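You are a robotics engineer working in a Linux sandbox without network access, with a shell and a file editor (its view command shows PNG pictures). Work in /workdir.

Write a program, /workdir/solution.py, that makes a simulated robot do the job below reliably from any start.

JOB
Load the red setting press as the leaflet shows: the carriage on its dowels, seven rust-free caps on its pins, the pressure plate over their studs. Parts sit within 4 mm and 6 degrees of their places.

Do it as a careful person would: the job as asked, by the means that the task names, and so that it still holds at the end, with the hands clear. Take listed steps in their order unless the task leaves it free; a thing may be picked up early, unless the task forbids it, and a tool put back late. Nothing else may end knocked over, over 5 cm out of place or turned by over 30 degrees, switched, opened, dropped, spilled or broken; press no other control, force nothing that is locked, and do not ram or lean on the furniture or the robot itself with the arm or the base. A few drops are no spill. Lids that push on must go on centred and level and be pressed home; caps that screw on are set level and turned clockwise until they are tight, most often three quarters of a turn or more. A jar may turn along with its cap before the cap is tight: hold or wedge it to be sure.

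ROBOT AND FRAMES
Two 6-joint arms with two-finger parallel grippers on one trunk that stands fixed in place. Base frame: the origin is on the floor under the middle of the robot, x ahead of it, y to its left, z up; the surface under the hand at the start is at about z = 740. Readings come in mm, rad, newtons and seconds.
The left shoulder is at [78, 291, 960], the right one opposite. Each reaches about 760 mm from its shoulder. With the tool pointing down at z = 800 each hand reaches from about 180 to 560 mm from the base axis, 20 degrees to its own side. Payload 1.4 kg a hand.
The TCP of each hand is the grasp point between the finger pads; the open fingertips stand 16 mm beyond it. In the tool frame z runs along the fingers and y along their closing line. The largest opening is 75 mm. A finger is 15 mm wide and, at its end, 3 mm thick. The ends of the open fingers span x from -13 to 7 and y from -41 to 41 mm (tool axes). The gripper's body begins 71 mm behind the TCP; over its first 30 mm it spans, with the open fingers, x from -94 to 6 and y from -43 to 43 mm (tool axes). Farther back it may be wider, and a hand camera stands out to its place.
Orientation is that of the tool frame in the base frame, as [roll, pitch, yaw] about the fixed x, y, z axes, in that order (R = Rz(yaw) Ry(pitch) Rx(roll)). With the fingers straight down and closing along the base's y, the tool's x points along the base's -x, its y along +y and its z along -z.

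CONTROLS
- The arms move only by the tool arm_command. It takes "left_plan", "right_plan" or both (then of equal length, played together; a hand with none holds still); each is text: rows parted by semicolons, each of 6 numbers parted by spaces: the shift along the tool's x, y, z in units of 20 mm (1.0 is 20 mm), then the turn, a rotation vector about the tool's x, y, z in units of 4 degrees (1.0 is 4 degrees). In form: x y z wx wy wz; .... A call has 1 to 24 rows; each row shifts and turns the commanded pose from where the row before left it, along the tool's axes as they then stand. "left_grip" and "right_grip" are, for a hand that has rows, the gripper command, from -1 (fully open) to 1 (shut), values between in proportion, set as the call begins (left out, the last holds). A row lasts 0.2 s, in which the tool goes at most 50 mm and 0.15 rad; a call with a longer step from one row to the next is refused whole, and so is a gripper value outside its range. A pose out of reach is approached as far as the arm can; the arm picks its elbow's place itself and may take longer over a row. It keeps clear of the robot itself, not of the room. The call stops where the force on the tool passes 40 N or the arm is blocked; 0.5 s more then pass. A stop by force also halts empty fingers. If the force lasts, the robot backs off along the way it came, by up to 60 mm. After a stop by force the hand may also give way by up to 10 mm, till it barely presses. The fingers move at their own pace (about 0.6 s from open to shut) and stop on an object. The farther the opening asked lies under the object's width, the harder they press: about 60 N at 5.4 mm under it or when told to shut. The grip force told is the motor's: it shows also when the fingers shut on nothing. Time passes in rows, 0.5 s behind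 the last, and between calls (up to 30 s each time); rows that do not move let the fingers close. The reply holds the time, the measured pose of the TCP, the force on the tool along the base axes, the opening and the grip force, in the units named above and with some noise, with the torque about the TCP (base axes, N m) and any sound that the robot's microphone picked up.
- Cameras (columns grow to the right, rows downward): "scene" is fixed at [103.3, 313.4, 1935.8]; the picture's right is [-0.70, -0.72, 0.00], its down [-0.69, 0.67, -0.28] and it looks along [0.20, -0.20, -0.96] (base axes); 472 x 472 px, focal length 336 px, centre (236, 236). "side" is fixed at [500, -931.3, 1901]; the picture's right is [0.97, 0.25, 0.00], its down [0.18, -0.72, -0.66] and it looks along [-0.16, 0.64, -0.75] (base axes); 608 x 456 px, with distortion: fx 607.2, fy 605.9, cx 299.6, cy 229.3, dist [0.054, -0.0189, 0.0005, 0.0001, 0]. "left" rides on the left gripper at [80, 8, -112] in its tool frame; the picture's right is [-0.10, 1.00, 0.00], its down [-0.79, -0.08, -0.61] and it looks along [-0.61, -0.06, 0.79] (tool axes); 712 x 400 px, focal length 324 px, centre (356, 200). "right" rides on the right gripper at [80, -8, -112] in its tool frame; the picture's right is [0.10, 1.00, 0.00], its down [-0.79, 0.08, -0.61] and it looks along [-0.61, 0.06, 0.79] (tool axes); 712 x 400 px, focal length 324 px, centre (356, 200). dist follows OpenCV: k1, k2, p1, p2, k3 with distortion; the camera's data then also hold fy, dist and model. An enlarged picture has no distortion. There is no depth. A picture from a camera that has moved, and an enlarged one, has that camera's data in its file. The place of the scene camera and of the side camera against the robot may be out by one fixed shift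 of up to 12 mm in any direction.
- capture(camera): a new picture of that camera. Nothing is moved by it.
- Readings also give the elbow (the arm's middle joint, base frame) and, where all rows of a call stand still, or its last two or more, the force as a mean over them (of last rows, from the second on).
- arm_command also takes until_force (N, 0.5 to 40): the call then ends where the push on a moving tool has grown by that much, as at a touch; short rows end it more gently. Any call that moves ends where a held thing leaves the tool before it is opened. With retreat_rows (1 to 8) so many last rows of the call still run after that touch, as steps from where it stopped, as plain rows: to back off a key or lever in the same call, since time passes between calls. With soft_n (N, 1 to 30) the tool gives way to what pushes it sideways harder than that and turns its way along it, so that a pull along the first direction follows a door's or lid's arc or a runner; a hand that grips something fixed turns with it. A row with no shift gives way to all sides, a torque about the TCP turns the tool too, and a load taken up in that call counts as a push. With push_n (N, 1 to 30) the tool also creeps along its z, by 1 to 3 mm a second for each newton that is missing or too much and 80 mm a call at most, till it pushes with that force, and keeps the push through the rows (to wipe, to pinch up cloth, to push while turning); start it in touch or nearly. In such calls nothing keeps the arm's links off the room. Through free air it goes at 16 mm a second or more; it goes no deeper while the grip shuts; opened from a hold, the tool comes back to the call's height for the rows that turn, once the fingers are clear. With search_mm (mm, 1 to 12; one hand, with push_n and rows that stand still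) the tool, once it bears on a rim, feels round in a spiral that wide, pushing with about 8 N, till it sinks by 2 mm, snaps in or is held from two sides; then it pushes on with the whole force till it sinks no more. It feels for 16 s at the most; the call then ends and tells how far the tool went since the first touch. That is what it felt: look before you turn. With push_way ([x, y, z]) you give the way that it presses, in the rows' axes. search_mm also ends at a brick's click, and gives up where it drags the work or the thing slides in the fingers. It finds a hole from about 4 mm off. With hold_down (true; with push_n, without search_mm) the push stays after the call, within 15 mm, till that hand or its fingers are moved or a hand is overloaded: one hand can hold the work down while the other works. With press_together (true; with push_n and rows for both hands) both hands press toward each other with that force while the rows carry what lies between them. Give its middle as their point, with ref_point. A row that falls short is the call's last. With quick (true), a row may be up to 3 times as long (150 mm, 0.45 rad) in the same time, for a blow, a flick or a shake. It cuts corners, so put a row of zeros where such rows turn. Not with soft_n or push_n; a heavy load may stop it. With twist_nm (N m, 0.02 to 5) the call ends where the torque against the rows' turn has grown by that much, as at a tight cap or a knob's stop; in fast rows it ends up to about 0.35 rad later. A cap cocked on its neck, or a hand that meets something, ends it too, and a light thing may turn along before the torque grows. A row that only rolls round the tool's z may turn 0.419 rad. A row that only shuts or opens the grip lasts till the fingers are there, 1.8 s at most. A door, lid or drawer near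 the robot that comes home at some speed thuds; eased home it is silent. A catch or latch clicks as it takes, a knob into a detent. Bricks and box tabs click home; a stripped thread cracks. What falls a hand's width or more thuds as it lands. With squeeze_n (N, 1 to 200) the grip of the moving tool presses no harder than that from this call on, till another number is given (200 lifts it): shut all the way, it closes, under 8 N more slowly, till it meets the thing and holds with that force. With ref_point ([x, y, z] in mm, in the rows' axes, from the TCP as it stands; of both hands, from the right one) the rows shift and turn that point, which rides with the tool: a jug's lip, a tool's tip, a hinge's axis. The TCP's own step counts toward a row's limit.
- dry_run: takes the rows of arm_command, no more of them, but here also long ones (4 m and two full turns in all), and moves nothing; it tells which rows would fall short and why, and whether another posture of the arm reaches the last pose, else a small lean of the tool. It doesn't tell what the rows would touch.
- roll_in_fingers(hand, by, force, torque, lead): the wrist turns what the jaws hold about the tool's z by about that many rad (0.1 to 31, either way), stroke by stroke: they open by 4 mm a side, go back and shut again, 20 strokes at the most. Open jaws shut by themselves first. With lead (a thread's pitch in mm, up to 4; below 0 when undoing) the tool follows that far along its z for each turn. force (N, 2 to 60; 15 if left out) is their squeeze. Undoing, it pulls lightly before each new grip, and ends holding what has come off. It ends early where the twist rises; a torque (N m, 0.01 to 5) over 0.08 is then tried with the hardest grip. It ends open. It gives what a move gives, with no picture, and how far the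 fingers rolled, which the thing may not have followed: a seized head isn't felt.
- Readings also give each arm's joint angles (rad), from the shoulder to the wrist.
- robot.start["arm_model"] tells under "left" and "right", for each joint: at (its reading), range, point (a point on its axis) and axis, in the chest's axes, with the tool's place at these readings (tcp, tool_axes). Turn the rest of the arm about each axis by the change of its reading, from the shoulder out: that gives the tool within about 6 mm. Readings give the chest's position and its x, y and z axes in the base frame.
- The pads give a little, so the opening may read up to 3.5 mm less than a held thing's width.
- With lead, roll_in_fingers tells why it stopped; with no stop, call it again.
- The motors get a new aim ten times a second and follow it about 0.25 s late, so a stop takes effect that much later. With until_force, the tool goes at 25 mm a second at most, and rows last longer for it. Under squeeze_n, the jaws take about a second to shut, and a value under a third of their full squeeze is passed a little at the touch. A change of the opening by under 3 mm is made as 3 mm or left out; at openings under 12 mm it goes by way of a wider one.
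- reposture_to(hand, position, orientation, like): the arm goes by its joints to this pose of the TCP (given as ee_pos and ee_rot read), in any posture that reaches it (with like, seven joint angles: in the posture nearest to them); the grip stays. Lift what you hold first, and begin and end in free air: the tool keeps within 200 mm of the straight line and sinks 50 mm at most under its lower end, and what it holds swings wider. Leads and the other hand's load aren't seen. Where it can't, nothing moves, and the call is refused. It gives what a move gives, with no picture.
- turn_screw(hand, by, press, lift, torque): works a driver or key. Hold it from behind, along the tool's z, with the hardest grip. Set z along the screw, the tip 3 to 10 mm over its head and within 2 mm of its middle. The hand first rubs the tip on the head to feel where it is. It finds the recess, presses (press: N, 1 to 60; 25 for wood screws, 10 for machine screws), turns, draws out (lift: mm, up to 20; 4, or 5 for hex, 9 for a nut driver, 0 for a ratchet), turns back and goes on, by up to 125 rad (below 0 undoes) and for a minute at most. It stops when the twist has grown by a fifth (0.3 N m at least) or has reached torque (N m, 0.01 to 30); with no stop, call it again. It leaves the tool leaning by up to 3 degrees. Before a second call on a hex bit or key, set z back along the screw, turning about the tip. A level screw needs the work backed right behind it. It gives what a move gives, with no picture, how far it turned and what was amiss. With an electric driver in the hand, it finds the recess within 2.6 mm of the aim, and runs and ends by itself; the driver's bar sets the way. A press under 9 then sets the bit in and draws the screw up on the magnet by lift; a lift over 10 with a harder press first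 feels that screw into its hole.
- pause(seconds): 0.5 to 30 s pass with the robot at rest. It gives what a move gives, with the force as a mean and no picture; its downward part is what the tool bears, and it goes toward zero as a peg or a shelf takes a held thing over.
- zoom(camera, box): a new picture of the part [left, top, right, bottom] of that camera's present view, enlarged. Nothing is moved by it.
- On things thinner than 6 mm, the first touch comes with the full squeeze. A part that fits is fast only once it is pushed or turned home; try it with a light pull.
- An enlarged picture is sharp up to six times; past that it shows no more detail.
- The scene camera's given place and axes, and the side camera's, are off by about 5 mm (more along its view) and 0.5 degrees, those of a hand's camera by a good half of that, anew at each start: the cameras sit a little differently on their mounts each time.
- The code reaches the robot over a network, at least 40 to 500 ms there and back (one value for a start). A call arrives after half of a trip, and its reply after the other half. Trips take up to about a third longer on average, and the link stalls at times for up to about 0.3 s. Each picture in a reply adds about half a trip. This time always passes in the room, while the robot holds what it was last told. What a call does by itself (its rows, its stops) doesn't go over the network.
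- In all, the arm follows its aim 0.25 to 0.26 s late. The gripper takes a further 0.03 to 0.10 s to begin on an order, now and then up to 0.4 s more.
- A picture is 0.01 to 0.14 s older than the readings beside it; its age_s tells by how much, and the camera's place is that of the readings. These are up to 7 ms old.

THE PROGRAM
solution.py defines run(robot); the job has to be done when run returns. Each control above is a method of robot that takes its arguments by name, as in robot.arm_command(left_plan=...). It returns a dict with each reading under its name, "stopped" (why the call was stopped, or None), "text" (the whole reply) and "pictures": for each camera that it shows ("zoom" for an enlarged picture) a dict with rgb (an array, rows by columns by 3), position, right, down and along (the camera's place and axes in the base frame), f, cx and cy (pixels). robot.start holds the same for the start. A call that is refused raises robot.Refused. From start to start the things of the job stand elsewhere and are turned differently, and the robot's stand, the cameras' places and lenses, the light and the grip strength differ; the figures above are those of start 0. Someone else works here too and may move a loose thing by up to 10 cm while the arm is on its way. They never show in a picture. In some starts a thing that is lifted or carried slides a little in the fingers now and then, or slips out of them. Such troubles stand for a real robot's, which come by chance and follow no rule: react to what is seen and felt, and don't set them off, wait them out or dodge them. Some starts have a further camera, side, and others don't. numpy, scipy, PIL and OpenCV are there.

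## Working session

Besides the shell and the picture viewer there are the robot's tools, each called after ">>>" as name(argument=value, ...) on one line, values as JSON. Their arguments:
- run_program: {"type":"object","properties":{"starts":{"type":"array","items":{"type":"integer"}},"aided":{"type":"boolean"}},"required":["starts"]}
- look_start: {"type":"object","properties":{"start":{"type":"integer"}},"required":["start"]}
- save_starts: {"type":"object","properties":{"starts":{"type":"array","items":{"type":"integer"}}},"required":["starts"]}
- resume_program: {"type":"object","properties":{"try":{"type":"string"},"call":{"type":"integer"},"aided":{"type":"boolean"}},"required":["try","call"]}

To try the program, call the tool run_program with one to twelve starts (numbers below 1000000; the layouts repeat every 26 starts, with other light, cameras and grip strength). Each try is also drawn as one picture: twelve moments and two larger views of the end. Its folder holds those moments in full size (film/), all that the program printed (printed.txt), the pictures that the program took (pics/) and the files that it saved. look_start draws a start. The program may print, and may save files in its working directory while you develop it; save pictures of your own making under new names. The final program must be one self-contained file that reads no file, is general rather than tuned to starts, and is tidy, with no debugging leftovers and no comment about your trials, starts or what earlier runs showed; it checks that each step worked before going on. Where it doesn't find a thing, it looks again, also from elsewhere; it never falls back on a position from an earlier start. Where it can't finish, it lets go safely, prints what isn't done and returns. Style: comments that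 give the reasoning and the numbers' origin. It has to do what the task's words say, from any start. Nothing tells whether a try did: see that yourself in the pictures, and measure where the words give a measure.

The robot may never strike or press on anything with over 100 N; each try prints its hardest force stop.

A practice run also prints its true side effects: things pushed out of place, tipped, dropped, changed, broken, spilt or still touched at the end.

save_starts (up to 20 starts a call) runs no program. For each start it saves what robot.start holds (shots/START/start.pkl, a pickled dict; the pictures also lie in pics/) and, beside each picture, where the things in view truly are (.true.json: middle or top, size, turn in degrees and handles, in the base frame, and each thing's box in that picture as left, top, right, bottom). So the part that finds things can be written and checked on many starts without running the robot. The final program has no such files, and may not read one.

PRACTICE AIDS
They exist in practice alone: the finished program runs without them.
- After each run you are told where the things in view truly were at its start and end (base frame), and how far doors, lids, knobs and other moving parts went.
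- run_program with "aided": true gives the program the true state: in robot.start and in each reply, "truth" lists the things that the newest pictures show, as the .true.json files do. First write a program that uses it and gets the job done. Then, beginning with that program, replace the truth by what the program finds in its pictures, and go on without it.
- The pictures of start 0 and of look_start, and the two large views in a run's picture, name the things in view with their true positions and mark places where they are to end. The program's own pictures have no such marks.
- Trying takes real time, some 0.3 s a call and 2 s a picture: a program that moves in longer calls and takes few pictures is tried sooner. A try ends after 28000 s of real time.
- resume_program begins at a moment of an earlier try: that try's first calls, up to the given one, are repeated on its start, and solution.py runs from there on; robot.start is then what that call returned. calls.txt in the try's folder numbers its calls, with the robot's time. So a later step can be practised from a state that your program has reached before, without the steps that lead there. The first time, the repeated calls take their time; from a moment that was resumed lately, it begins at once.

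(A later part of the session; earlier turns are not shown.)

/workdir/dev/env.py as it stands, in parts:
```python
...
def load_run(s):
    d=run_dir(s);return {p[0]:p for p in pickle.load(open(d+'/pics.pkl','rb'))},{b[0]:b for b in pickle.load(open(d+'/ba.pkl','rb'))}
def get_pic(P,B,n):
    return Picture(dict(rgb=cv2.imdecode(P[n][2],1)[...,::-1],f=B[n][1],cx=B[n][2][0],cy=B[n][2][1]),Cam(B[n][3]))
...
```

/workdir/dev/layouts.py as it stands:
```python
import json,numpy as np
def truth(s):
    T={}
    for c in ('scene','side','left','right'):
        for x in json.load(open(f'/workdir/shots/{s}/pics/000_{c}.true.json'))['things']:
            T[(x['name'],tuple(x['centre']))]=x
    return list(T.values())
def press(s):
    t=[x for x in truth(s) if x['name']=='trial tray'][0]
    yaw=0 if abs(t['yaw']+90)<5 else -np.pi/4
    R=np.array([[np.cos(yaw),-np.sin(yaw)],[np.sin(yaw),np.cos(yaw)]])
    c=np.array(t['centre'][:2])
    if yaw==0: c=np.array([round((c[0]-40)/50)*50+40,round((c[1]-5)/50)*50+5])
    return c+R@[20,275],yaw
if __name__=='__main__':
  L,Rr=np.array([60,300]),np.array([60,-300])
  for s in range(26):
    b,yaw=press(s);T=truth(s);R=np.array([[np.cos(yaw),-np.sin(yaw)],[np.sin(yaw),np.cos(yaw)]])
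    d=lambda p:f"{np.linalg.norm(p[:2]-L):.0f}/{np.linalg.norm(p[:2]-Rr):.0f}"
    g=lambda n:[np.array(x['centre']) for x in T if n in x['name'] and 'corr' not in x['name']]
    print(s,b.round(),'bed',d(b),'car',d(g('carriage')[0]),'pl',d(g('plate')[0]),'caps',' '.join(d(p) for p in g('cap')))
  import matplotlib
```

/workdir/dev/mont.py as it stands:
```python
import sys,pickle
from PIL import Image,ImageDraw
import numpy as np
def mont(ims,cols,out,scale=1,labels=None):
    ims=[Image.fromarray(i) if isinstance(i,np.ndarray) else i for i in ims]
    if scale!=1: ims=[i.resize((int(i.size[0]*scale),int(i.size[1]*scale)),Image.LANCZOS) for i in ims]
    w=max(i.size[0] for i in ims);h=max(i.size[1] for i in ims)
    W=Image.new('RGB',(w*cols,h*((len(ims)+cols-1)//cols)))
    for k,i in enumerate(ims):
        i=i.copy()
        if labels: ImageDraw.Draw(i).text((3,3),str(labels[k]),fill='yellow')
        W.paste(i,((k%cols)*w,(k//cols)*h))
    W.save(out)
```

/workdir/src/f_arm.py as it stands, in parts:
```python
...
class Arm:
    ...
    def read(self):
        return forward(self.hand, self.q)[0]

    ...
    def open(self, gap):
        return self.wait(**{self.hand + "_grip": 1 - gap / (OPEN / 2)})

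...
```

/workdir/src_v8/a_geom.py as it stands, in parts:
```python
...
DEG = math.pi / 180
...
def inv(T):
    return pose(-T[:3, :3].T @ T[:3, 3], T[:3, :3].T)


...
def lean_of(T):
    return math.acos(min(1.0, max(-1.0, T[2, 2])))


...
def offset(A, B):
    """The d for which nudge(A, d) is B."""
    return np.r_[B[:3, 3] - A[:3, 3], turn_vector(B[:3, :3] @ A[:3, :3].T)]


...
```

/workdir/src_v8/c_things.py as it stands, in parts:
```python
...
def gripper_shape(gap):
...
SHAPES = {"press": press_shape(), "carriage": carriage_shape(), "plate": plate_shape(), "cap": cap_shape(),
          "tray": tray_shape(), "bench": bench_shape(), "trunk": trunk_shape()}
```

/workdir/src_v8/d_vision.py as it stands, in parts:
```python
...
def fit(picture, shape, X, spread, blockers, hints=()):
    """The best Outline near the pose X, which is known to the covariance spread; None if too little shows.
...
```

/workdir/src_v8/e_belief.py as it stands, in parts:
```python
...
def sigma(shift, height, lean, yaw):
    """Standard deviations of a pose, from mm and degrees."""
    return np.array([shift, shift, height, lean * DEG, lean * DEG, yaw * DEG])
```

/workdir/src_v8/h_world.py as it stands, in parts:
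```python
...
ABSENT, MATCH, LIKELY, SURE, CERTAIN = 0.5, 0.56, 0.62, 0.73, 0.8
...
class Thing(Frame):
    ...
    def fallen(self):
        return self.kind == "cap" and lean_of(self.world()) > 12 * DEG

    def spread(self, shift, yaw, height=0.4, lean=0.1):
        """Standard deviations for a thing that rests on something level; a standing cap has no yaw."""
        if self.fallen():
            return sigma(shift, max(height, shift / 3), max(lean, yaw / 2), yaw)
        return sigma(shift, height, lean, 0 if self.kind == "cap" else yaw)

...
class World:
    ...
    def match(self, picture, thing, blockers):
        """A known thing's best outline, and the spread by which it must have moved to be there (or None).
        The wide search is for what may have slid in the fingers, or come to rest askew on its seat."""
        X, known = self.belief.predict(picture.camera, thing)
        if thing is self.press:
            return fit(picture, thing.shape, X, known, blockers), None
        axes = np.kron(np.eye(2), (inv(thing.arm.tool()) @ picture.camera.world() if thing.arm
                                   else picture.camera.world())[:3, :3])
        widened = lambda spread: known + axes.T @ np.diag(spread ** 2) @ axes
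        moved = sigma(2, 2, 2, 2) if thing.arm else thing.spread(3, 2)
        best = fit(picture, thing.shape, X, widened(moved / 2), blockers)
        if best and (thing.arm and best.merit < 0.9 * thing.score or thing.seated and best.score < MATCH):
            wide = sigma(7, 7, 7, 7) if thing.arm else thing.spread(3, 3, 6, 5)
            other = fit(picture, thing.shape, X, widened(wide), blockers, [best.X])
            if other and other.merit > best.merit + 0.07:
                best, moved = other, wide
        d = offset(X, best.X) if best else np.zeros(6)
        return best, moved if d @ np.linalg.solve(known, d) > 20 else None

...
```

```bash
cd /workdir; cat src/b_shapes.py src/c_things.py
```

```text
# ======================================================================================
# Shapes.  A shape has edges (to be matched with pictures) and convex solids (which hide
# edges and which the arm must keep clear of), all in its own frame.
# ======================================================================================
class Solid:
    """The convex hull of some points, kept as half spaces."""

    def __init__(self, points):
        self.points = points = np.asarray(points, float)
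        planes = ConvexHull(points).equations
        planes = planes[np.unique(np.round(planes, 3) + 0.0, axis=0, return_index=True)[1]]
        self.n, self.d = planes[:, :3], planes[:, 3]
        self.low, self.high = points.min(0), points.max(0)
        self.middle = (self.low + self.high) / 2
        self.radius = np.linalg.norm(points - self.middle, axis=1).max()

    def distance(self, P):
        """Signed distance; round corners it comes out a little short, which is the safe side."""
        return (P @ self.n.T + self.d).max(-1)

    def hides(self, eye, P, grow):
        """Which points P lie behind the solid (made larger by grow) as seen from eye."""
        ray = P - eye
        t = np.clip(ray @ (self.middle - eye) / (ray * ray).sum(1), 0, 1)
        near = np.linalg.norm(eye + t[:, None] * ray - self.middle, axis=1) < self.radius + 2 * abs(grow)
        hidden = np.zeros(len(P), bool)
        if near.any():
            rate = ray[near] @ self.n.T
            rate[np.abs(rate) < 1e-9] = 1e-9
            cut = -(self.n @ eye + self.d - grow) / rate
            enter = np.where(rate < 0, cut, 0.0).max(1)
            leave = np.where(rate > 0, cut, 1.0).min(1)
            hidden[near] = enter < leave
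        return hidden


def box_points(x, y, z):
    return [(a, b, c) for a in x for b in y for c in z]


def ring_points(centre, profile, n=12):
    a = np.arange(n) * 2 * math.pi / n
    return np.vstack([np.c_[centre[0] + r * np.cos(a), centre[1] + r * np.sin(a), np.full(n, z)] for r, z in profile])


def hexagon(radius):
    return [(radius * math.cos(a), radius * math.sin(a)) for a in (30 + 60 * np.arange(6)) * DEG]


class Shape:
    def __init__(self, spacing):
        self.spacing = spacing
        self.points, self.steps = np.zeros((0, 3)), np.zeros((0, 3))
        self.cones, self.bends, self.solids = [], [], []

    def line(self, *corners):
        for a, b in zip(np.array(corners, float), np.array(corners[1:], float)):
            n = max(1, round(np.linalg.norm(b - a) / self.spacing))
            self._add(a + np.outer(np.arange(n) + 0.5, b - a) / n, np.tile((b - a) / n, (n, 1)))

    def circle(self, centre, r, z):
        self._add(*self._ring(centre, r, z))

    def lathe(self, centre, profile, rims=()):
        """A convex turned body; profile is (radius, height) from below, rims are its sharp rings."""
        self.cones += [(*centre, *a, *b) for a, b in zip(profile, profile[1:])]
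        self.solids.append(Solid(ring_points(centre, profile)))
        for i in rims:
            self.circle(centre, *profile[i])
        for i in set(range(1, len(profile) - 1)) - set(rims):
            points, steps = self._ring(centre, *profile[i])
            out = np.cross(unit(steps), UP)
            faces = [out * (b[1] - a[1]) - UP * (b[0] - a[0]) for a, b in (profile[i - 1:i + 1], profile[i:i + 2])]
            self.bends.append((points, steps, *faces))

    def block(self, points):
        self.solids.append(Solid(points))

    def _ring(self, centre, r, z):
        n = max(12, round(2 * math.pi * r / self.spacing))
        a = np.arange(n) * 2 * math.pi / n
        return ring_points(centre, [(r, z)], n), np.c_[-np.sin(a), np.cos(a), 0 * a] * 2 * math.pi * r / n

    def _add(self, points, steps):
        self.points, self.steps = np.vstack([self.points, points]), np.vstack([self.steps, steps])

    def edges(self, eye):
        """Edge samples and their steps: the sharp edges, and the turned bodies' outlines seen from eye."""
        points, steps = [self.points], [self.steps]
        for x, y, r0, z0, r1, z1 in self.cones:
            graze = (r0 + (r1 - r0) / (z1 - z0) * (eye[2] - z0)) / max(math.hypot(eye[0] - x, eye[1] - y), 1e-6)
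            if abs(graze) >= 1:
                continue
            n = max(1, round(math.hypot(r1 - r0, z1 - z0) / self.spacing))
            for sign in (-1, 1):
                a = math.atan2(eye[1] - y, eye[0] - x) + sign * math.acos(graze)
                start = np.array([x + r0 * math.cos(a), y + r0 * math.sin(a), z0])
                step = np.array([(r1 - r0) * math.cos(a), (r1 - r0) * math.sin(a), z1 - z0]) / n
                points.append(start + np.outer(np.arange(n) + 0.5, step))
                steps.append(np.tile(step, (n, 1)))
        for ring, step, below, above in self.bends:
            outline = ((eye - ring) * below).sum(1) * ((eye - ring) * above).sum(1) < 0
            points.append(ring[outline])
            steps.append(step[outline])
        return np.vstack(points), np.vstack(steps)


# ======================================================================================
# The things.  Their sizes are measured in the hand cameras' pictures.  Each frame has its
# origin in the middle of the thing's underside; the press's lies on the table under the centre
# pin's place, with x toward its rear and y toward its left.
# ======================================================================================
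TABLE = 740.0
BED, DOWEL_TOP, COLLAR, PIN_TOP = 34.0, 52.0, 13.0, 59.0
CAP_RADIUS, CAP_MIDDLE, CAP_SHOULDER, CAP_TOP, STUD_RADIUS = 18.5, 33.0, 62.7, 77.6, 7.5
TRAY_HALF, TRAY_FLOOR = (131.0, 68.0), 6.0
PINS = [(0.0, 0.0)] + hexagon(50.0)


def press_shape():
    s = Shape(4.0)
    front, head, rear, inner, outer, base = -105.6, 141.7, 273.0, 139.5, 151.4, 22.0
    for x, y, z in (((-80, 88), (-88, 88), (base, BED)),                  # bed
                    ((head, rear), (-outer, outer), (251, 276)),          # head
                    ((177, 228), (-25, 25), (276, 390))):                 # cylinder
        s.line(*[(x[i], y[j], z[1]) for i, j in ((0, 0), (1, 0), (1, 1), (0, 1), (0, 0))])
        s.block(box_points(x, y, z))
    s.block(box_points((front, rear), (-outer, outer), (0, base)))
    s.block(box_points((rear - 12, rear), (-outer, outer), (0, 251)))
    s.block(ring_points((200, 0), [(56, 160), (56, 251)]))                # ram
    s.block(box_points((185, 220), (-150, -25), (276, 380)))              # room for the hose
    s.line((front, -outer, 0), (front, outer, 0))
    s.line((front, -inner, base), (front, inner, base))
    for k in (-1, 1):
        s.lathe((52, 66 * k), [(3, BED), (3, DOWEL_TOP)], [1])
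        s.circle((-68.3, 76.8 * k), 4, BED)                               # screw heads
        s.circle((-90.4, 116.1 * k), 5, base + 0.5)
        s.circle((113, 116.1 * k), 5, base + 0.5)
        s.block([(x, y * k, z) for y in (inner, outer)                    # side wall
                 for x, z in ((front, 0), (front, 85), (head, 251), (rear, 251), (rear, 0))])
        for y in (inner, outer):
            s.line((front, y * k, base), (front, y * k, 85), (head, y * k, 251))
        s.line((front, inner * k, 85), (front, outer * k, 85))
        s.line((front, outer * k, 0), (rear, outer * k, 0), (rear, outer * k, 276))
        s.line((front, inner * k, base), (rear - 12, inner * k, base))
        s.line(*[(x, 128.4 * k, z) for x, z in ((218.6, 61.3), (-56, 61.3), (-56, 71.8), (218.6, 71.8))])
        s.block(box_points((-56, 218.6), (129 * k, inner * k), (61.3, 71.8)))     # lamp strip
        s.line(*[(x, y * k, 29) for x, y in ((240, 52.1), (94, 52.1), (94, 64.3), (240, 64.3))])   # rail
        s.block(ring_points((205, 82 * k), [(9, base), (9, 251)], 6))     # post
    return s


def carriage_shape():
    s = Shape(2.5)
    rim = [(68, -78), (68, 78), (-12, 78), (-68, 40), (-68, -40), (-12, -78)]
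    s.line(*[(*c, 5) for c in rim + rim[:1]])
    s.block([(*c, z) for c in rim for z in (0, 5)])
    for k in (-1, 1):
        s.circle((52, 66 * k), 5, 5)
    for c in PINS:
        s.lathe(c, [(17.8, 5), (17.8, COLLAR)], [0, 1])
        s.lathe(c, [(13.7, COLLAR), (13.7, 37.7), (5.4, PIN_TOP)], [1, 2])
    return s


def plate_shape():
    s = Shape(2.5)
    s.lathe((0, 0), [(68, 0), (68, 6.5)], [1])
    for c in PINS[1:]:
        s.circle(c, 9.6, 6.5)
    s.lathe((0, 0), [(14.8, 7), (14.8, 34), (14, 36)], [0])
    return s


def cap_shape():
    s = Shape(2.0)
    s.lathe((0, 0), [(CAP_RADIUS, 0), (CAP_RADIUS, 52), (15.7, 58.6), (10.3, CAP_SHOULDER)], [0])
    s.lathe((0, 0), [(STUD_RADIUS, CAP_SHOULDER), (STUD_RADIUS, CAP_TOP)], [0, 1])
    return s


def tray_shape():
    s = Shape(4.0)
    x, y = TRAY_HALF
    for z in (0, 30):
        s.line((-x, -y, z), (x, -y, z), (x, y, z), (-x, y, z), (-x, -y, z))
    s.block(box_points((-x, x), (-y, y), (0, 30)))
    return s


def bench_shape():
    """What stands round the press, in the press's frame; it is only kept clear of."""
    s = Shape(4.0)
    s.block(box_points((-228, 468), (-548, 652), (-40, 0)))               # table top
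    s.block(box_points((468, 600), (-1000, 1000), (-40, 900)))            # wall
    s.block([(x, y, z) for y in (190, 625) for x, z in ((200, 0), (330, 320), (468, 320), (468, 0))])   # leaflet
    s.block(box_points((265, 445), (-385, -255), (0, 25)))                # calculator
    s.block(box_points((355, 445), (-525, -435), (0, 260)))               # radio
    s.block(box_points((-228, 468), (-1000, -585), (-40, 80)))            # the next bench with its crate
    return s


def trunk_shape():
    """The board that carries the arms and the mast behind it, in the base frame."""
    s = Shape(4.0)
    s.block(box_points((-100, 162), (-438, 438), (795, 860)))
    s.block(box_points((-80, 10), (-40, 40), (860, 2000)))
    return s


# A finger's cross sections in the tool frame: z, least x, thickness.  Its straight edge is at x = 6.
FINGER = np.array([(16, -7.5, 3), (-11, -32, 7.6), (-45, -70, 22), (-64, -94, 28)])


@functools.cache
def gripper_shape(gap):
    s = Shape(2.5)
    for k in (-1, 1):
        y = lambda t: k * (gap / 2 + t)
        s.line((-53.7, y(2.6), -36), (-7.5, y(0.1), 15.6), (5.9, y(0), 15.6), (5.9, y(2.9), 15.6),
               (5.9, y(7.65), -11), (5.9, y(21.9), -45))
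        for pair in zip(FINGER, FINGER[1:]):
            s.block([p for z, x, t in pair for p in box_points((x, 6), (y(0), y(t)), (z,))])
    s.block(box_points((-94, 6), (-80, 80), (-100, -64)))
    return s


SHAPES = {"press": press_shape(), "carriage": carriage_shape(), "plate": plate_shape(), "cap": cap_shape(),
          "tray": tray_shape(), "bench": bench_shape(), "trunk": trunk_shape()}
```

```bash
cd /workdir; cat src/d_vision.py; python3 -m pyflakes --version 2>/dev/null
```

```text
# ======================================================================================
# Vision: a shape's edges are laid onto the edges of a picture.
# ======================================================================================
def camera_pose(data):
    axes = np.array([data["right"], data["down"], data["along"]], float).T
    return pose(data["position"], Rotation.from_matrix(axes).as_matrix())


class Picture:
    def __init__(self, data, camera):
        self.camera, self.rgb = camera, np.ascontiguousarray(data["rgb"][..., :3])
        self.f, self.centre = data["f"], np.array([data["cx"], data["cy"]])
        if np.any(data.get("dist", 0)):
            lens = lambda fy: np.array([[self.f, 0, data["cx"] - 0.5], [0, fy, data["cy"] - 0.5], [0, 0, 1]])
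            self.rgb = cv2.undistort(self.rgb, lens(data.get("fy", self.f)), np.array(data["dist"], float),
                                     None, lens(self.f))
        self.size = np.array(self.rgb.shape[1::-1])
        self.image = cv2.GaussianBlur(self.rgb.astype(np.float32), (0, 0), 0.7)
        # Most of a picture is plain, so its median slope is its grain; an edge has to stand out from that.
        self.faint = 1.2 + 2.0 * float(np.median(np.sqrt((self.slope(1, 0) ** 2).mean(2))))
        self._maps = {}

    def slope(self, *way):
        return cv2.Sobel(self.image, -1, *way) / 8

    def pixels(self, Q):
        return self.centre + self.f * Q[..., :2] / np.maximum(Q[..., 2:], 1.0)

    def shows(self, Q, border=3):
        u = self.pixels(Q)
        return (Q[..., 2] > 20) & (u > border).all(-1) & (u < self.size - border).all(-1)

    def edge_strength(self, u, normals, blur):
        """How much edge with these normals lies near the pixels u (last but one axis: the samples)."""
        if not self._maps:
            x, y, ways = self.slope(1, 0), self.slope(0, 1), ring_points((0, 0), [(1, 0)], 16)[:8, :2]
            g = np.array([((x * c + y * s) ** 2).mean(2) for c, s in ways])
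            # Only a slope's crest counts, or a soft shadow would outweigh the thin outline of a bright cap.
            beside = lambda m, way: cv2.warpAffine(m, np.c_[np.eye(2), way], m.shape[::-1])
            crest = np.array([(m >= beside(m, way)) & (m > beside(m, -way)) for m, way in zip(g, ways)])
            g = 255 * g / (g + 2 * self.faint ** 2)
            # Texture, which is strong both ways, cancels.
            self._maps[0] = (crest * np.maximum(g - np.roll(g, 4, 0), 0)).astype(np.uint8)
        if blur not in self._maps:
            blurred = [cv2.GaussianBlur(m.astype(np.float32), (0, 0), blur) for m in self._maps[0]]
            self._maps[blur] = np.array([np.pad(cv2.convertScaleAbs(m, alpha=3 * blur), 1) for m in blurred])
        way = np.round(np.arctan2(normals[:, 1], normals[:, 0]) * 8 / math.pi).astype(int) % 8
        v = np.clip(u + 1, 0, self.size + 1).astype(np.int32)
        return self._maps[blur][way, v[..., 1], v[..., 0]]

    def crossings(self, u, normals, reach):
        """Offsets and strengths (0 to 1) of the edges that cross each normal within reach pixels."""
        along = np.arange(-reach - 1, reach + 1.01, 0.5)
        profile = 0
        for aside in range(-2, 3):
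            at = u[:, None] - 0.5 + along[:, None] * normals[:, None] + aside * normals[:, None, ::-1] * (1, -1)
            profile = profile + cv2.remap(self.image, at.astype(np.float32), None, cv2.INTER_LINEAR,
                                          borderMode=cv2.BORDER_REPLICATE) / 5
        slope = np.sqrt(((profile[:, 2:] - profile[:, :-2]) ** 2).mean(2))
        a, b, c = slope[:, :-2], slope[:, 1:-1], slope[:, 2:]
        peak = (b > a) & (b >= c)
        return (along[2:-2] + peak * 0.25 * (a - c) / np.minimum(a - 2 * b + c, -1e-6),
                peak * b ** 2 / (b ** 2 + self.faint ** 2))


def unhidden(Q, blockers):
    """Which points of the camera's frame no blocker (shape, pose in that frame, growth) hides."""
    free = np.ones(len(Q), bool)
    for shape, X, grow in blockers:
        back = inv(X)
        local = apply(back, Q)
        for solid in shape.solids:
            i = np.flatnonzero(free)
            free[i[solid.hides(back[:3, 3], local[i], grow)]] = False
    return free


class Outline:
    """The edge samples that a picture should show of a shape at the pose X in the camera's frame."""

    def __init__(self, picture, shape, X, blockers=(), border=3):
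        self.picture = picture
        points, steps = shape.edges(inv(X)[:3, 3])
        Q = apply(X, points)
        keep = unhidden(Q, [(shape, X, -0.5)])
        whole = keep.sum()
        keep &= picture.shows(Q, border)
        keep[keep] = unhidden(Q[keep], blockers)
        self.points, self.steps, self.share = points[keep], steps[keep], keep.sum() / max(whole, 1)
        self.put(X)

    def put(self, X):
        """Pixels, normals, weights (one for 4 pixels of edge) and the pixels' rates for a nudge of X."""
        self.X, Q, half = X, apply(X, self.points), self.steps @ X[:3, :3].T / 2
        self.u = self.picture.pixels(Q)
        run = self.picture.pixels(Q + half) - self.picture.pixels(Q - half)
        self.normals = unit(run)[:, ::-1] * (-1, 1)
        self.weights = np.minimum(1.0, np.linalg.norm(run, axis=1) / 4)
        depth = np.maximum(Q[:, 2, None, None], 1.0)
        shift = (np.eye(2, 3) - Q[:, :2, None] * UP / depth) * self.picture.f / depth
        self.rates = np.concatenate([shift, np.cross((Q - X[:3, 3])[:, None], shift)], 2)

    def guesses(self, spread):
        """The few best poses on a grid over 3 sigma of spread, and the grid's step in pixels."""
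        root = np.linalg.cholesky(spread)
        moves = self.rates @ root
        size, ways = np.linalg.eigh(np.einsum("nij,nik->jk", moves, moves) / len(moves))
        size, step = np.sqrt(np.maximum(size, 1e-9)), 2.0
        while np.prod(2 * np.round(3 * size / step) + 1) > 12000:
            step += 1.0
        axes = [np.arange(-n, n + 1) * step / s for n, s in zip(np.round(3 * size / step), size)]
        grid = np.stack(np.meshgrid(*axes), -1).reshape(-1, 6)
        grid = grid[np.linalg.norm(grid, axis=1) < 3.6]
        some = slice(None, None, 1 + len(moves) // 250)
        merit = np.concatenate([
            self.picture.edge_strength(self.u[some] + np.tensordot(part, moves[some] @ ways, (1, 2)),
                                       self.normals[some], 0.6 * step) @ self.weights[some]
            for part in np.array_split(grid, 1 + len(grid) // 1000)])
        merit *= 1 - 0.01 * (grid ** 2).sum(1)
        found = []
        while len(found) < 4 and merit.max() > 0.6 * (found[0][0] if found else 0):
            best = grid[merit.argmax()]
            found.append((merit.max(), nudge(self.X, root @ ways @ best)))
            merit[np.linalg.norm((grid - best) * size, axis=1) < 2.1 * step] = 0
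        return [X for _, X in found] or [self.X], step

    def settle(self, prior, spread, widths):
        """Pulls the samples onto the picture's edges, with a catch range (pixels) that narrows."""
        stiffness = np.linalg.inv(spread)
        for width in widths:
            at, strength = self.picture.crossings(self.u, self.normals, int(3 * width) + 1)
            J, d, back = np.einsum("ni,nij->nj", self.normals, self.rates), np.zeros(6), offset(prior, self.X)
            for _ in range(4):
                near = strength * np.exp(-0.5 * ((at - (J @ d)[:, None]) / width) ** 2)
                total = near.sum(1) + 1e-9
                miss = (near * at).sum(1) / total
                pull = J.T * (self.weights * total / (total + 0.15) / width ** 2)
                d = np.linalg.solve(pull @ J + stiffness, pull @ miss - stiffness @ back)
            self.put(nudge(self.X, d))
        # score: the share of the outline that lies on an edge; info and rest: what the picture alone says.
        self.score = float(near.max(1) @ self.weights / self.weights.sum())
        self.info = pull @ J + np.diag([1e-5] * 3 + [1e-1] * 3)
        self.rest = np.linalg.solve(self.info, pull @ (miss - J @ d))
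        return self


def fit(picture, shape, X, spread, blockers, hints=()):
    """The best Outline near the pose X, which is known to the covariance spread; None if too little shows.
    Hints are poses that are tried besides those that the search finds."""
    first = Outline(picture, shape, X, blockers)
    if first.weights.sum() < 15:
        return None
    guesses, step = first.guesses(spread)
    starts, best = list(hints), None
    for guess in guesses:
        first.put(guess)
        starts.append(first.settle(X, spread, [w for w in (7, 5, 3.5, 2.5, 1.7) if w <= step]).X)
    for start in starts:
        again = Outline(picture, shape, start, blockers)
        if again.weights.sum() >= 15:
            again.settle(X, spread, (1.3, 1.0, 1.0))
            d = offset(X, again.X)
            again.surprise = float(d @ np.linalg.solve(spread, d))
            again.merit = again.score - 0.005 * again.surprise
            if best is None or again.merit > best.merit:
                best = again
    return best


def scan(picture, shape, places, step, stances, count):
    """Merits and poses of the likeliest ways for a shape to rest on places (step mm apart) in these stances."""
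    view = inv(picture.camera.world())
    places = places[picture.shows(apply(view, places), 0)]
    if not len(places):
        return []
    distance = np.linalg.norm(apply(view, places), axis=1).mean()
    blur = max(2.0, round(0.5 * step * picture.f / distance))
    merit, best = np.zeros(len(places)), np.zeros(len(places), int)
    # Within a tile of a tenth of the distance the outline keeps its form.
    tiles = np.unique(np.round(places / (0.1 * distance)), axis=0, return_inverse=True)[1].ravel()
    for tile in range(tiles.max() + 1):
        i = np.flatnonzero(tiles == tile)
        middle = places[i].mean(0)
        for k, stance in enumerate(stances):
            o = Outline(picture, shape, view @ shifted(stance, middle), border=-1e4)
            some = slice(None, None, 1 + len(o.u) // 120)
            if len(o.u) < 10:
                continue
            Q = apply(o.X, o.points[some]) + ((places[i] - middle) @ view[:3, :3].T)[:, None]
            m = picture.edge_strength(picture.pixels(Q), o.normals[some], blur) @ o.weights[some]
            m /= o.weights[some].sum()
            best[i] = np.where(m > merit[i], k, best[i])
            merit[i] = np.maximum(m, merit[i])
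    found = []
    while len(found) < count and merit.max() > 0:
        i = merit.argmax()
        found.append((merit[i], shifted(stances[best[i]], places[i])))
        merit[np.linalg.norm(places - places[i], axis=1) < 22] = 0
    return found
```

```bash
cd /workdir; grep -n "" runs/035_start513/log.txt | awk -F'[][]' '$2>=256 && $2<=326' | cut -c1-210
```

```text
146:[256]   pic92 right press12:0.81/0.5/0 carri24:0.88/0.5/3 olive18:0.84/1.0/1 blue22:0.84/0.8/0 brigh23:0.67/0.7/0 | no: cap:0.39/0.2/2 
147:[256] inspected olive18 True [ -1.3 -51.2  47.7] yaw 39.7 lean 0.3 TRUE olive  [454.0, -71.0, 826.0] y74.0 t0
148:[256] plan olive25 [-159.2   40.5   18.6] yaw -1.5 lean 89.9 cost 31.7 left SIDE0 tilt 24 head -1 relay [-124.5  214.3] lean 90
149:[263]   pic93 left press12:0.86/0.4/3 carri24:0.93/0.4/1 olive17:0.90/0.6/0 brigh20:0.95/1.0/0 brigh21:0.91/1.0/0 blue22:0.86/0.2/0 olive25:0.61/0.9/4 | no:  
150:[263] inspected olive25 True [-159.8   41.2   18.8] yaw -6.7 lean 89.9 TRUE olive  [323.0, 26.0, 764.0] y90.0 t79
151:[263] plan olive25 [-159.8   41.2   18.8] yaw -6.7 lean 89.9 cost 31.0 left SIDE0 tilt 24 head 1 relay [-124.5  214.3] lean 90
152:[263] take olive25
153:[264]     left rows 5 {'left_grip': -0.2533333333333334} F [0.1 0.4 0.9] gap 46.9 
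154:[266]   pic94 left press12:0.85/0.4/0 carri24:0.94/0.5/1 plate15:0.92/0.6/0 olive17:0.90/0.3/0 brigh20:0.84/0.3/0 blue22:0.92/0.3/0 | no: cap:0.66/0.7/30 
155:[268]   pic95 left press12:0.82/0.3/0 carri24:0.91/0.3/0 plate15:0.93/0.5/0 brigh20:0.66/0.1/0 | no: cap:0.57/1.0/39 
156:[268] TROUBLE the cap does not show before the fingers
157:[268] plan olive25 [-159.8   41.2   18.8] yaw -6.8 lean 89.9 cost 32.8 right SIDE0 tilt 24 head 1 relay [-173.8 -455.5] lean 90
158:[277]   pic96 right press12:0.80/0.2/2 carri24:0.90/0.6/2 olive17:0.87/0.5/1 olive18:0.87/0.9/1 blue22:0.86/0.8/1 | no: cap:0.31/0.8/1 MISSED olive25
159:[277] inspected olive25 False [-159.8   41.1   18.8] yaw -6.6 lean 89.9 TRUE olive  [323.0, 26.0, 764.0] y90.0 t79
160:[277] TROUBLE the cap is not where it was
161:[280]   pic97 right press12:0.85/0.2/6 carri24:0.86/0.2/2 brigh20:0.77/1.0/1 blue22:0.76/0.1/2 | no:  
162:[280]   found olive26 0.73 [-173.8   39.8   18.3] yaw -161.8 lean 90.0
163:[280] plan olive26 [-173.8   39.8   18.3] yaw -161.8 lean 90.0 cost 31.9 right SIDE0 tilt 12 head 16 relay [ -79.5 -505.7] lean 90
164:[283]   pic98 right press12:0.83/0.2/4 carri24:0.90/0.7/1 olive17:0.87/0.5/1 olive18:0.83/0.9/1 blue22:0.85/0.8/0 | no: cap:0.55/0.9/3 
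165:[286]   pic99 right press12:0.83/0.5/3 carri24:0.91/0.4/2 plate15:0.88/0.5/0 olive18:0.88/0.8/0 brigh20:0.70/0.2/0 | no: cap:0.58/0.9/34 
166:[289]   pic100 right press12:0.84/0.2/3 carri24:0.85/0.4/1 olive18:0.97/0.1/1 blue22:0.83/0.7/0 olive26:0.61/0.9/1 | no:  
167:[289] inspected olive26 True [-174.5   39.8   18.2] yaw 21.4 lean 90.0 TRUE olive  [323.0, 26.0, 764.0] y90.0 t79
168:[289] plan olive26 [-174.5   39.8   18.2] yaw 21.4 lean 90.0 cost 31.9 right SIDE0 tilt 12 head 17 relay [ -79.5 -505.7] lean 90
169:[289] take olive26
170:[290]     right rows 5 {'right_grip': -0.2533333333333334} F [1.  0.6 0. ] gap 46.6 
171:[292]   pic101 right press12:0.80/0.4/2 carri24:0.89/0.4/2 olive18:0.89/0.5/0 | no: cap:0.55/0.9/33 
172:[294]   pic102 right press12:0.79/0.2/1 carri24:0.91/0.3/1 olive18:0.91/0.2/0 | no: cap:0.59/0.9/46 
173:[295] TROUBLE the cap does not show before the fingers
174:[295] plan olive26 [-174.5   39.8   18.2] yaw 20.3 lean 90.0 cost 32.3 left SIDE0 tilt -0 head -163 relay [-88.2 272. ] lean 90
175:[302]   pic103 left press12:0.86/0.4/3 carri24:0.95/0.4/1 brigh20:0.96/0.6/0 brigh21:0.91/0.9/0 | no: cap:0.35/0.9/2 MISSED olive26
176:[302] inspected olive26 False [-174.5   39.8   18.2] yaw 21.1 lean 90.0 TRUE olive  [323.0, 26.0, 764.0] y90.0 t79
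177:[302] TROUBLE the cap is not where it was
178:[304]   pic104 left press12:0.85/0.5/5 carri24:0.94/0.4/1 brigh20:0.95/0.5/0 brigh21:0.92/1.0/0 | no:  
179:[304]   found olive27 0.67 [-167.6   41.2   18.5] yaw 0.5 lean 90.0
180:[304] plan olive27 [-167.6   41.2   18.5] yaw 0.5 lean 90.0 cost 35.0 left SIDE2 tilt 0 head 1 relay [-88.2 272. ] lean 90
181:[306]   pic105 left press12:0.86/0.4/3 carri24:0.94/0.4/1 brigh20:0.96/0.7/0 brigh21:0.91/1.0/0 olive27:0.66/0.9/1 | no:  
182:[306] inspected olive27 True [-167.6   41.2   18.6] yaw 0.8 lean 90.0 TRUE olive  [323.0, 26.0, 764.0] y90.0 t79
183:[306] plan olive27 [-167.6   41.2   18.6] yaw 0.8 lean 90.0 cost 34.9 left SIDE2 tilt 0 head 2 relay [-88.2 272. ] lean 90
184:[306] take olive27
185:[307]     left rows 5 {'left_grip': -0.2533333333333334} F [-0.1  0.6  0.1] gap 46.9 
186:[310]   pic106 left press12:0.90/0.3/1 carri24:0.92/0.3/0 rusty19:0.92/0.6/0 brigh20:0.89/1.0/0 olive27:0.67/0.8/16 | no:  
187:[314]   pic107 left press12:0.86/0.2/1 brigh20:0.86/0.6/0 olive27:0.62/0.8/4 | no: car:0.97/0.1/0 
188:[317]   pic108 left press12:0.87/0.1/0 brigh20:0.86/0.4/0 olive27:0.61/1.0/14 | no:  
189:[320]     left rows 5 {'left_grip': 1.0} F [-1.1  0.9 -0.3] gap 35.9 
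190:[322]   pic109 left olive27:0.83/0.7/3 press12:0.92/0.3/1 rusty19:0.93/0.6/0 brigh20:0.88/1.0/0 | no: car:0.93/0.1/0 pla:0.98/0.1/0 
191:[322]   SLID olive27 [2.7 0.  1.8] [ -0.6 -11.3   0.2] gap 35.9
192:[322] set_down olive27
193:[323]     left rows 19 {} F [-0.3 -0.2  0.9] gap 0.0 stopped in row 15 (left hand): the held thing left the tool; the commanded pose is now the measured one
194:[323] TROUBLE the arm was stopped on its way (stopped in row 15 (left hand): the held thing left the tool; the commanded pose is now the measured one)
195:[324]     left rows 5 {'left_grip': 1.0} F [0.3 0.4 0.6] gap 0.0 
196:[326]   pic110 left press12:0.91/0.3/5 carri24:0.92/0.6/1 plate15:0.94/0.3/0 olive17:0.89/0.6/0 olive18:0.88/0.5/0 blue22:0.88/0.7/0 | no:  
197:[326]   found olive28 0.88 [ 15.8 177.   18.3] yaw -110.8 lean 90.0
198:[326] plan olive28 [ 15.8 177.   18.3] yaw -110.8 lean 90.0 cost 6.5 left  tilt -20 head 78 direct
```

```bash
cd /workdir; cat dev/env.py; cat dev/pics.py
```

```text
import sys,pickle,glob,time,json
for f in sorted(glob.glob('/workdir/src/[a-z]_*.py'))+['/workdir/dev/mont.py','/workdir/dev/layouts.py']:
    exec(compile(open(f).read().split("if __name__")[0],f,'exec'))
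np.set_printoptions(precision=2,suppress=True,linewidth=170)
def draw(pic,outlines,scale=1):
    im=cv2.resize(pic.rgb,None,fx=scale,fy=scale,interpolation=cv2.INTER_CUBIC)
    for o in outlines:
        if o is None: continue
        for p in o.u: cv2.circle(im,(int((p[0]*scale-.5)*16),int((p[1]*scale-.5)*16)),11,(0,255,0),-1,cv2.LINE_AA,4)
    return im

def load_state(f):
    st=pickle.load(open(f,'rb'))
    class R: start=pickle.load(open('/workdir/shots/0/start.pkl','rb'))
    j=Job(R);w=j.world;arms={a.hand:a for a in w.arms}
    for a,(q,e,g,c) in zip(w.arms,st['arms']): a.q,a.error,a.gap,a.camera.T=q,e,g,c
    for k,T,h,se,v,sc in st['things']:
        t=Thing(w.belief,k,T);t.seated,t.votes,t.score=se,v,sc;w.things.append(t)
        if h: t.arm=arms[h];arms[h].load=t
        if k=='press': w.press=t
    return j,st

class Cam:
    def __init__(s,C): s.C=C;s.arm=None
    def world(s): return s.C
def run_dir(s): return sorted(glob.glob(f'/workdir/runs/*_start{s}'))[-1] if '_' not in str(s) else '/workdir/runs/'+s
def load_run(s):
    d=run_dir(s);return {p[0]:p for p in pickle.load(open(d+'/pics.pkl','rb'))},{b[0]:b for b in pickle.load(open(d+'/ba.pkl','rb'))}
def get_pic(P,B,n):
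    return Picture(dict(rgb=cv2.imdecode(P[n][2],1)[...,::-1],f=B[n][1],cx=B[n][2][0],cy=B[n][2][1]),Cam(B[n][3]))
def crop(pic,u,S=470,step=2):
    c=(u.min(0)+u.max(0))/2;h=np.ptp(u,axis=0).max()/2+8;s=S/(2*h)
    M=np.array([[s,0,S/2-s*(c[0]-.5)-.5],[0,s,S/2-s*(c[1]-.5)-.5]]);im=cv2.warpAffine(pic.rgb,M,(S,S),flags=cv2.INTER_CUBIC)
    im=(255*(im/255)**.7).astype(np.uint8)
    for p in ((u-c)*s+S/2-.5)[::step]: cv2.circle(im,(int(p[0]*16),int(p[1]*16)),16,(255,0,0),-1,cv2.LINE_AA,4)
    return im
import sys,pickle,glob,cv2,numpy as np
exec(open('/workdir/dev/mont.py').read())
d=sorted(glob.glob(f'/workdir/runs/*_start{sys.argv[1]}'))[-1] if '_' not in sys.argv[1] else '/workdir/runs/'+sys.argv[1]
P={p[0]:p for p in pickle.load(open(d+'/pics.pkl','rb'))};ims=[];raw='raw' in sys.argv
ns=[int(a) for a in sys.argv[2:] if a.isdigit()]
for n in ns:
    _,cam,j,good,bad=P[n];im=cv2.imdecode(j,1)[...,::-1].copy()
    for us,c in(() if raw else((good,(0,255,0)),(bad,(255,0,255)))):
        for u in us:
            for p in u[::2]: cv2.circle(im,(int((p[0]-.5)*16),int((p[1]-.5)*16)),10,c,-1,cv2.LINE_AA,4)
    ims.append(im)
mont(ims,min(2,len(ims)),'/tmp/a.png',1,ns)
```

```bash
cd /workdir; cat > dev/t_prop.py <<'EOF'
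exec(open('/workdir/dev/env.py').read())
# every picture of recent runs in which a loose fallen cap was believed: narrow fit vs. wide fit
import os
for d in sorted(glob.glob('/workdir/runs/03[2-5]_start*')):
    if not os.path.exists(d+'/ba.pkl'): continue
    P,B=load_run(os.path.basename(d))
    for n in sorted(B):
        if P[n][1]=='fixed' or n-1 not in B: continue
        b=B[n];pic=None
        for i,(k,T) in enumerate(B[n-1][6] if len(B[n-1][6])>=len(b[6]) else b[6]):
            if k!='cap' or lean_of(T)<12*DEG or T[2,3]>790: continue
            if any(s[2] for s in b[4]): continue
            pic=pic or get_pic(P,B,n);view=inv(b[3])
            bl=[(SHAPES[kk],view@TT,1.0) for kk,TT in b[6] if np.linalg.norm((TT-T)[:3,3])>20 or kk!='cap']+[(gripper_shape(round(g)),view@t,2.5) for h,t,g in b[5]]+[(SHAPES['trunk'],view,10.)]
            axes=np.kron(np.eye(2),b[3][:3,:3]);cov=lambda s:axes.T@np.diag(s**2+sigma(1,1,.2,.2)**2)@axes
            o=fit(pic,SHAPES['cap'],view@T,cov(sigma(1.5,.5,.5,1)),bl)
            if not o or o.score>SURE or o.share<.4: continue
            w=fit(pic,SHAPES['cap'],view@T,cov(sigma(5,5,7,6)),bl,[o.X])
            print(d[-12:],n,f'narrow {o.score:.2f}/{o.share:.1f}/{o.surprise:.0f} wide {w.score:.2f}/{w.share:.1f}/{w.surprise:.0f}',offset(T,b[3]@w.X)[:3].round(0),f'lean {lean_of(T)/DEG:.0f}->{lean_of(b[3]@w.X)/DEG:.0f}',T[:3,3].round(0))
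EOF
timeout 550 python3 dev/t_prop.py 2>&1 | tail -70
```

```text
032_start387 146 narrow 0.72/0.8/0 wide 0.73/0.8/0 [-0. -0.  0.] lean 90->90 [ 586. -205.  758.]
032_start389 92 narrow 0.70/0.9/0 wide 0.72/0.9/1 [ 0.  0. -0.] lean 90->89 [540. -51. 758.]
032_start389 93 narrow 0.72/1.0/0 wide 0.72/1.0/0 [-0.  0.  0.] lean 90->90 [540. -51. 758.]
032_start389 97 narrow 0.68/0.4/0 wide 0.71/0.5/1 [ 3.  2. -3.] lean 90->85 [644. -58. 758.]
032_start389 99 narrow 0.71/1.0/0 wide 0.71/1.0/0 [-0. -0.  0.] lean 90->90 [644. -59. 758.]
033_start410 97 narrow 0.68/1.0/0 wide 0.68/1.0/0 [ 0.  0. -1.] lean 90->89 [ 433. -196.  758.]
033_start410 98 narrow 0.70/1.0/0 wide 0.70/1.0/0 [-0.  0.  0.] lean 90->91 [ 433. -196.  758.]
033_start410 123 narrow 0.69/1.0/3 wide 0.68/1.0/1 [ 4. -1. -3.] lean 90->88 [ 674. -185.  758.]
033_start410 124 narrow 0.71/0.6/2 wide 0.72/0.6/0 [-3. -1.  1.] lean 90->90 [ 674. -187.  758.]
033_start410 125 narrow 0.64/1.0/1 wide 0.64/1.0/0 [ 1.  2. -0.] lean 90->90 [ 672. -187.  758.]
033_start410 126 narrow 0.72/1.0/1 wide 0.72/1.0/0 [-0.  2. -0.] lean 90->90 [ 673. -187.  758.]
033_start410 132 narrow 0.61/1.0/1 wide 0.63/1.0/1 [ 2.  0. -4.] lean 90->88 [ 337. -233.  759.]
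033_start410 133 narrow 0.59/0.7/0 wide 0.59/0.7/0 [-0.  0.  1.] lean 90->92 [ 336. -234.  759.]
033_start410 134 narrow 0.72/0.7/0 wide 0.74/0.7/0 [ 0. -0.  1.] lean 90->92 [ 336. -234.  759.]
033_start410 135 narrow 0.71/0.7/0 wide 0.71/0.7/0 [ 0. -0. -0.] lean 90->90 [ 336. -234.  759.]
034_start443 119 narrow 0.62/1.0/1 wide 0.62/1.0/0 [ 1.  0. -1.] lean 90->89 [ 289. -165.  758.]
034_start443 120 narrow 0.53/0.6/2 wide 0.53/0.6/1 [ 0. -2.  3.] lean 90->93 [ 289. -165.  758.]
034_start443 121 narrow 0.58/0.6/1 wide 0.59/0.6/1 [1. 0. 4.] lean 90->93 [ 289. -166.  758.]
034_start443 122 narrow 0.70/0.7/1 wide 0.71/0.7/0 [-0.  0.  1.] lean 90->91 [ 290. -165.  759.]
034_start452 103 narrow 0.11/1.0/0 wide 0.21/1.0/16 [-13.   3.  -2.] lean 90->75 [ 390. -273.  758.]
035_start461 85 narrow 0.54/0.8/9 wide 0.71/1.0/13 [-13.   3.  -2.] lean 90->79 [ 308. -124.  758.]
035_start461 86 narrow 0.61/0.8/13 wide 0.82/0.9/12 [-15.   3.  -1.] lean 90->82 [ 308. -124.  758.]
035_start461 87 narrow 0.70/0.5/18 wide 0.73/0.6/2 [-0.  3.  5.] lean 90->96 [ 303. -121.  758.]
035_start461 88 narrow 0.55/0.9/5 wide 0.74/0.9/5 [-6. -1. -3.] lean 90->80 [ 301. -119.  760.]
035_start461 89 narrow 0.44/1.0/12 wide 0.76/1.0/5 [-7.  1. -3.] lean 90->80 [ 301. -119.  760.]
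035_start513 93 narrow 0.60/0.9/6 wide 0.83/1.0/12 [-12.  -1.  -1.] lean 90->79 [305.  25. 759.]
035_start513 94 narrow 0.66/0.7/34 wide 0.74/0.6/4 [-4.  1.  4.] lean 90->97 [304.  25. 759.]
035_start513 95 narrow 0.52/1.0/32 wide 0.85/1.0/9 [-11.  -0.  -2.] lean 90->79 [304.  25. 759.]
035_start513 96 narrow 0.32/0.9/2 wide 0.45/1.0/12 [-13.  -8.   3.] lean 90->79 [304.  25. 759.]
035_start513 98 narrow 0.56/0.9/4 wide 0.79/1.0/7 [ 3.  3. -3.] lean 90->78 [290.  24. 758.]
035_start513 99 narrow 0.38/0.9/6 wide 0.84/1.0/6 [ 3.  1. -3.] lean 90->78 [290.  24. 758.]
035_start513 100 narrow 0.61/0.9/2 wide 0.63/0.9/0 [-1.  2. -2.] lean 90->89 [290.  24. 758.]
035_start513 101 narrow 0.56/0.9/40 wide 0.79/1.0/6 [ 3.  1. -2.] lean 90->78 [290.  24. 758.]
035_start513 102 narrow 0.57/0.9/53 wide 0.82/1.0/6 [ 4.  2. -3.] lean 90->78 [290.  24. 758.]
035_start513 103 narrow 0.36/0.9/1 wide 0.80/1.0/5 [ 3. -0. -2.] lean 90->79 [290.  24. 758.]
035_start513 105 narrow 0.66/0.9/1 wide 0.83/1.0/6 [-4. -1. -2.] lean 90->79 [296.  25. 759.]
035_start513 106 narrow 0.66/0.8/19 wide 0.89/0.9/5 [-4. -1. -2.] lean 90->79 [296.  25. 759.]
035_start513 107 narrow 0.62/0.8/4 wide 0.86/0.9/4 [-3. -1. -3.] lean 90->78 [295.  25. 759.]
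035_start513 108 narrow 0.62/1.0/9 wide 0.74/1.0/4 [-7. -0.  2.] lean 90->82 [295.  26. 760.]
```

```bash
cd /workdir; sed -i 's/cov(sigma(5,5,7,6))/cov(sigma(7,7,7,7))/; s/03\[2-5\]_start/035_start/' dev/t_prop.py; timeout 550 python3 dev/t_prop.py 2>&1 | tail -70 | cut -c1-110
```

```text
035_start461 85 narrow 0.54/0.8/9 wide 0.71/1.0/9 [-13.   3.  -2.] lean 90->79 [ 308. -124.  758.]
035_start461 86 narrow 0.61/0.8/13 wide 0.82/0.9/7 [-15.   3.  -1.] lean 90->82 [ 308. -124.  758.]
035_start461 87 narrow 0.70/0.5/18 wide 0.74/0.6/2 [-0.  3.  5.] lean 90->96 [ 303. -121.  758.]
035_start461 88 narrow 0.55/0.9/5 wide 0.64/0.9/5 [-9. -0. -2.] lean 90->80 [ 301. -119.  760.]
035_start461 89 narrow 0.44/1.0/12 wide 0.57/1.0/4 [-11.   5.   7.] lean 90->90 [ 301. -119.  760.]
035_start513 93 narrow 0.60/0.9/6 wide 0.82/1.0/9 [-12.  -1.  -2.] lean 90->79 [305.  25. 759.]
035_start513 94 narrow 0.66/0.7/34 wide 0.74/0.6/3 [-5.  1.  5.] lean 90->98 [304.  25. 759.]
035_start513 95 narrow 0.52/1.0/32 wide 0.85/1.0/6 [-11.  -0.  -2.] lean 90->79 [304.  25. 759.]
035_start513 96 narrow 0.32/0.9/2 wide 0.60/0.9/15 [-7. -6. 11.] lean 90->100 [304.  25. 759.]
035_start513 98 narrow 0.56/0.9/4 wide 0.79/1.0/6 [ 3.  3. -3.] lean 90->78 [290.  24. 758.]
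035_start513 99 narrow 0.38/0.9/6 wide 0.84/1.0/5 [ 3.  1. -3.] lean 90->78 [290.  24. 758.]
035_start513 100 narrow 0.61/0.9/2 wide 0.63/0.9/0 [-1.  0. -1.] lean 90->89 [290.  24. 758.]
035_start513 101 narrow 0.56/0.9/40 wide 0.79/1.0/5 [ 3.  1. -2.] lean 90->78 [290.  24. 758.]
035_start513 102 narrow 0.57/0.9/53 wide 0.81/1.0/5 [ 4.  2. -3.] lean 90->78 [290.  24. 758.]
035_start513 103 narrow 0.36/0.9/1 wide 0.81/1.0/4 [ 4. -0. -2.] lean 90->78 [290.  24. 758.]
035_start513 105 narrow 0.66/0.9/1 wide 0.82/1.0/5 [-4. -2. -2.] lean 90->79 [296.  25. 759.]
035_start513 106 narrow 0.66/0.8/19 wide 0.89/0.9/4 [-4. -1. -2.] lean 90->79 [296.  25. 759.]
035_start513 107 narrow 0.62/0.8/4 wide 0.77/0.9/9 [-7.  0.  5.] lean 90->83 [295.  25. 759.]
035_start513 108 narrow 0.62/1.0/9 wide 0.62/1.0/0 [-2.  1.  4.] lean 90->90 [295.  26. 760.]
```

```bash
cd /workdir; cat > /tmp/e.py <<'EOF'
def rep(f,a,b):
    s=open(f).read(); assert s.count(a)==1,(f,a,s.count(a)); open(f,'w').write(s.replace(a,b))
rep('src/h_world.py','''        The wide search is for what may have slid in the fingers, or come to rest askew on its seat."""''','''        The wide search is for what may have slid in the fingers, sit askew on its seat, or lie on an edge."""''')
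rep('src/h_world.py','''        if best and (thing.arm and best.merit < 0.9 * thing.score or thing.seated and best.score < MATCH):
            wide = sigma(7, 7, 7, 7) if thing.arm else thing.spread(3, 3, 6, 5)
            other = fit(picture, thing.shape, X, widened(wide), blockers, [best.X])
            if other and other.merit > best.merit + 0.07:
                best, moved = other, wide
''','''        if best is None:
            return None, None
        if thing.arm:
            doubtful, wide, least = best.merit < 0.9 * thing.score, sigma(7, 7, 7, 7), 0
        elif thing.seated:
            doubtful, wide, least = best.score < MATCH, thing.spread(3, 3, 6, 5), 0
        else:
            doubtful, wide, least = thing.fallen() and best.score < SURE, sigma(5, 5, 7, 6), SURE
        other = fit(picture, thing.shape, X, widened(wide), blockers, [best.X]) if doubtful else None
        if other and other.score > least and other.merit > best.merit + 0.07:
            best, moved = other, wide
''')
rep('src/h_world.py','''        d = offset(X, best.X) if best else np.zeros(6)
''','''        d = offset(X, best.X)
''')
EOF
python3 /tmp/e.py; awk 'length>120' src/*.py; dev/build.sh; grep -n -i "trial\|debug\|start [0-9]\|earlier\|TODO\|truth\|print(" solution.py; grep -n "open(" solution.py | grep -v "arm.open\|def open"; python3 - <<'EOF'
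import ast,re
s=open('/workdir/solution.py').read();t=ast.parse(s)
names=[n.name for n in ast.walk(t) if isinstance(n,(ast.FunctionDef,ast.ClassDef))]
for n in t.body:
    if isinstance(n,ast.Assign):
        for x in ast.walk(n.targets[0]):
            if isinstance(x,ast.Name): names.append(x.id)
print('unused:',[n for n in set(names) if len(re.findall(r'\b'+n+r'\b',s))<2])
EOF
cp solution.py /workdir/dev/final_v9.py; cp -r src src_v9
```

```text
1967 solution.py
1926:    def load_press(self, todo):
1927:        """The leaflet's steps in their order; each is struck off todo when it is done."""
1931:        todo.pop(0)
1937:            todo.pop(0)
1947:        todo.pop(0)
1956:    todo = ["the carriage"] + [f"the {colour} cap of pin {pin}" for pin, colour in CAPS] + ["the pressure plate"]
1958:        job.load_press(todo)
1960:        print(f"Stopped: {trouble}. Not in place: {', '.join(todo)}.")
1965:        print(f"The {job.active.hand} hand is not parked: {trouble}.")
1966:    if not todo:
1967:        print("The press is loaded.")
unused: []
```

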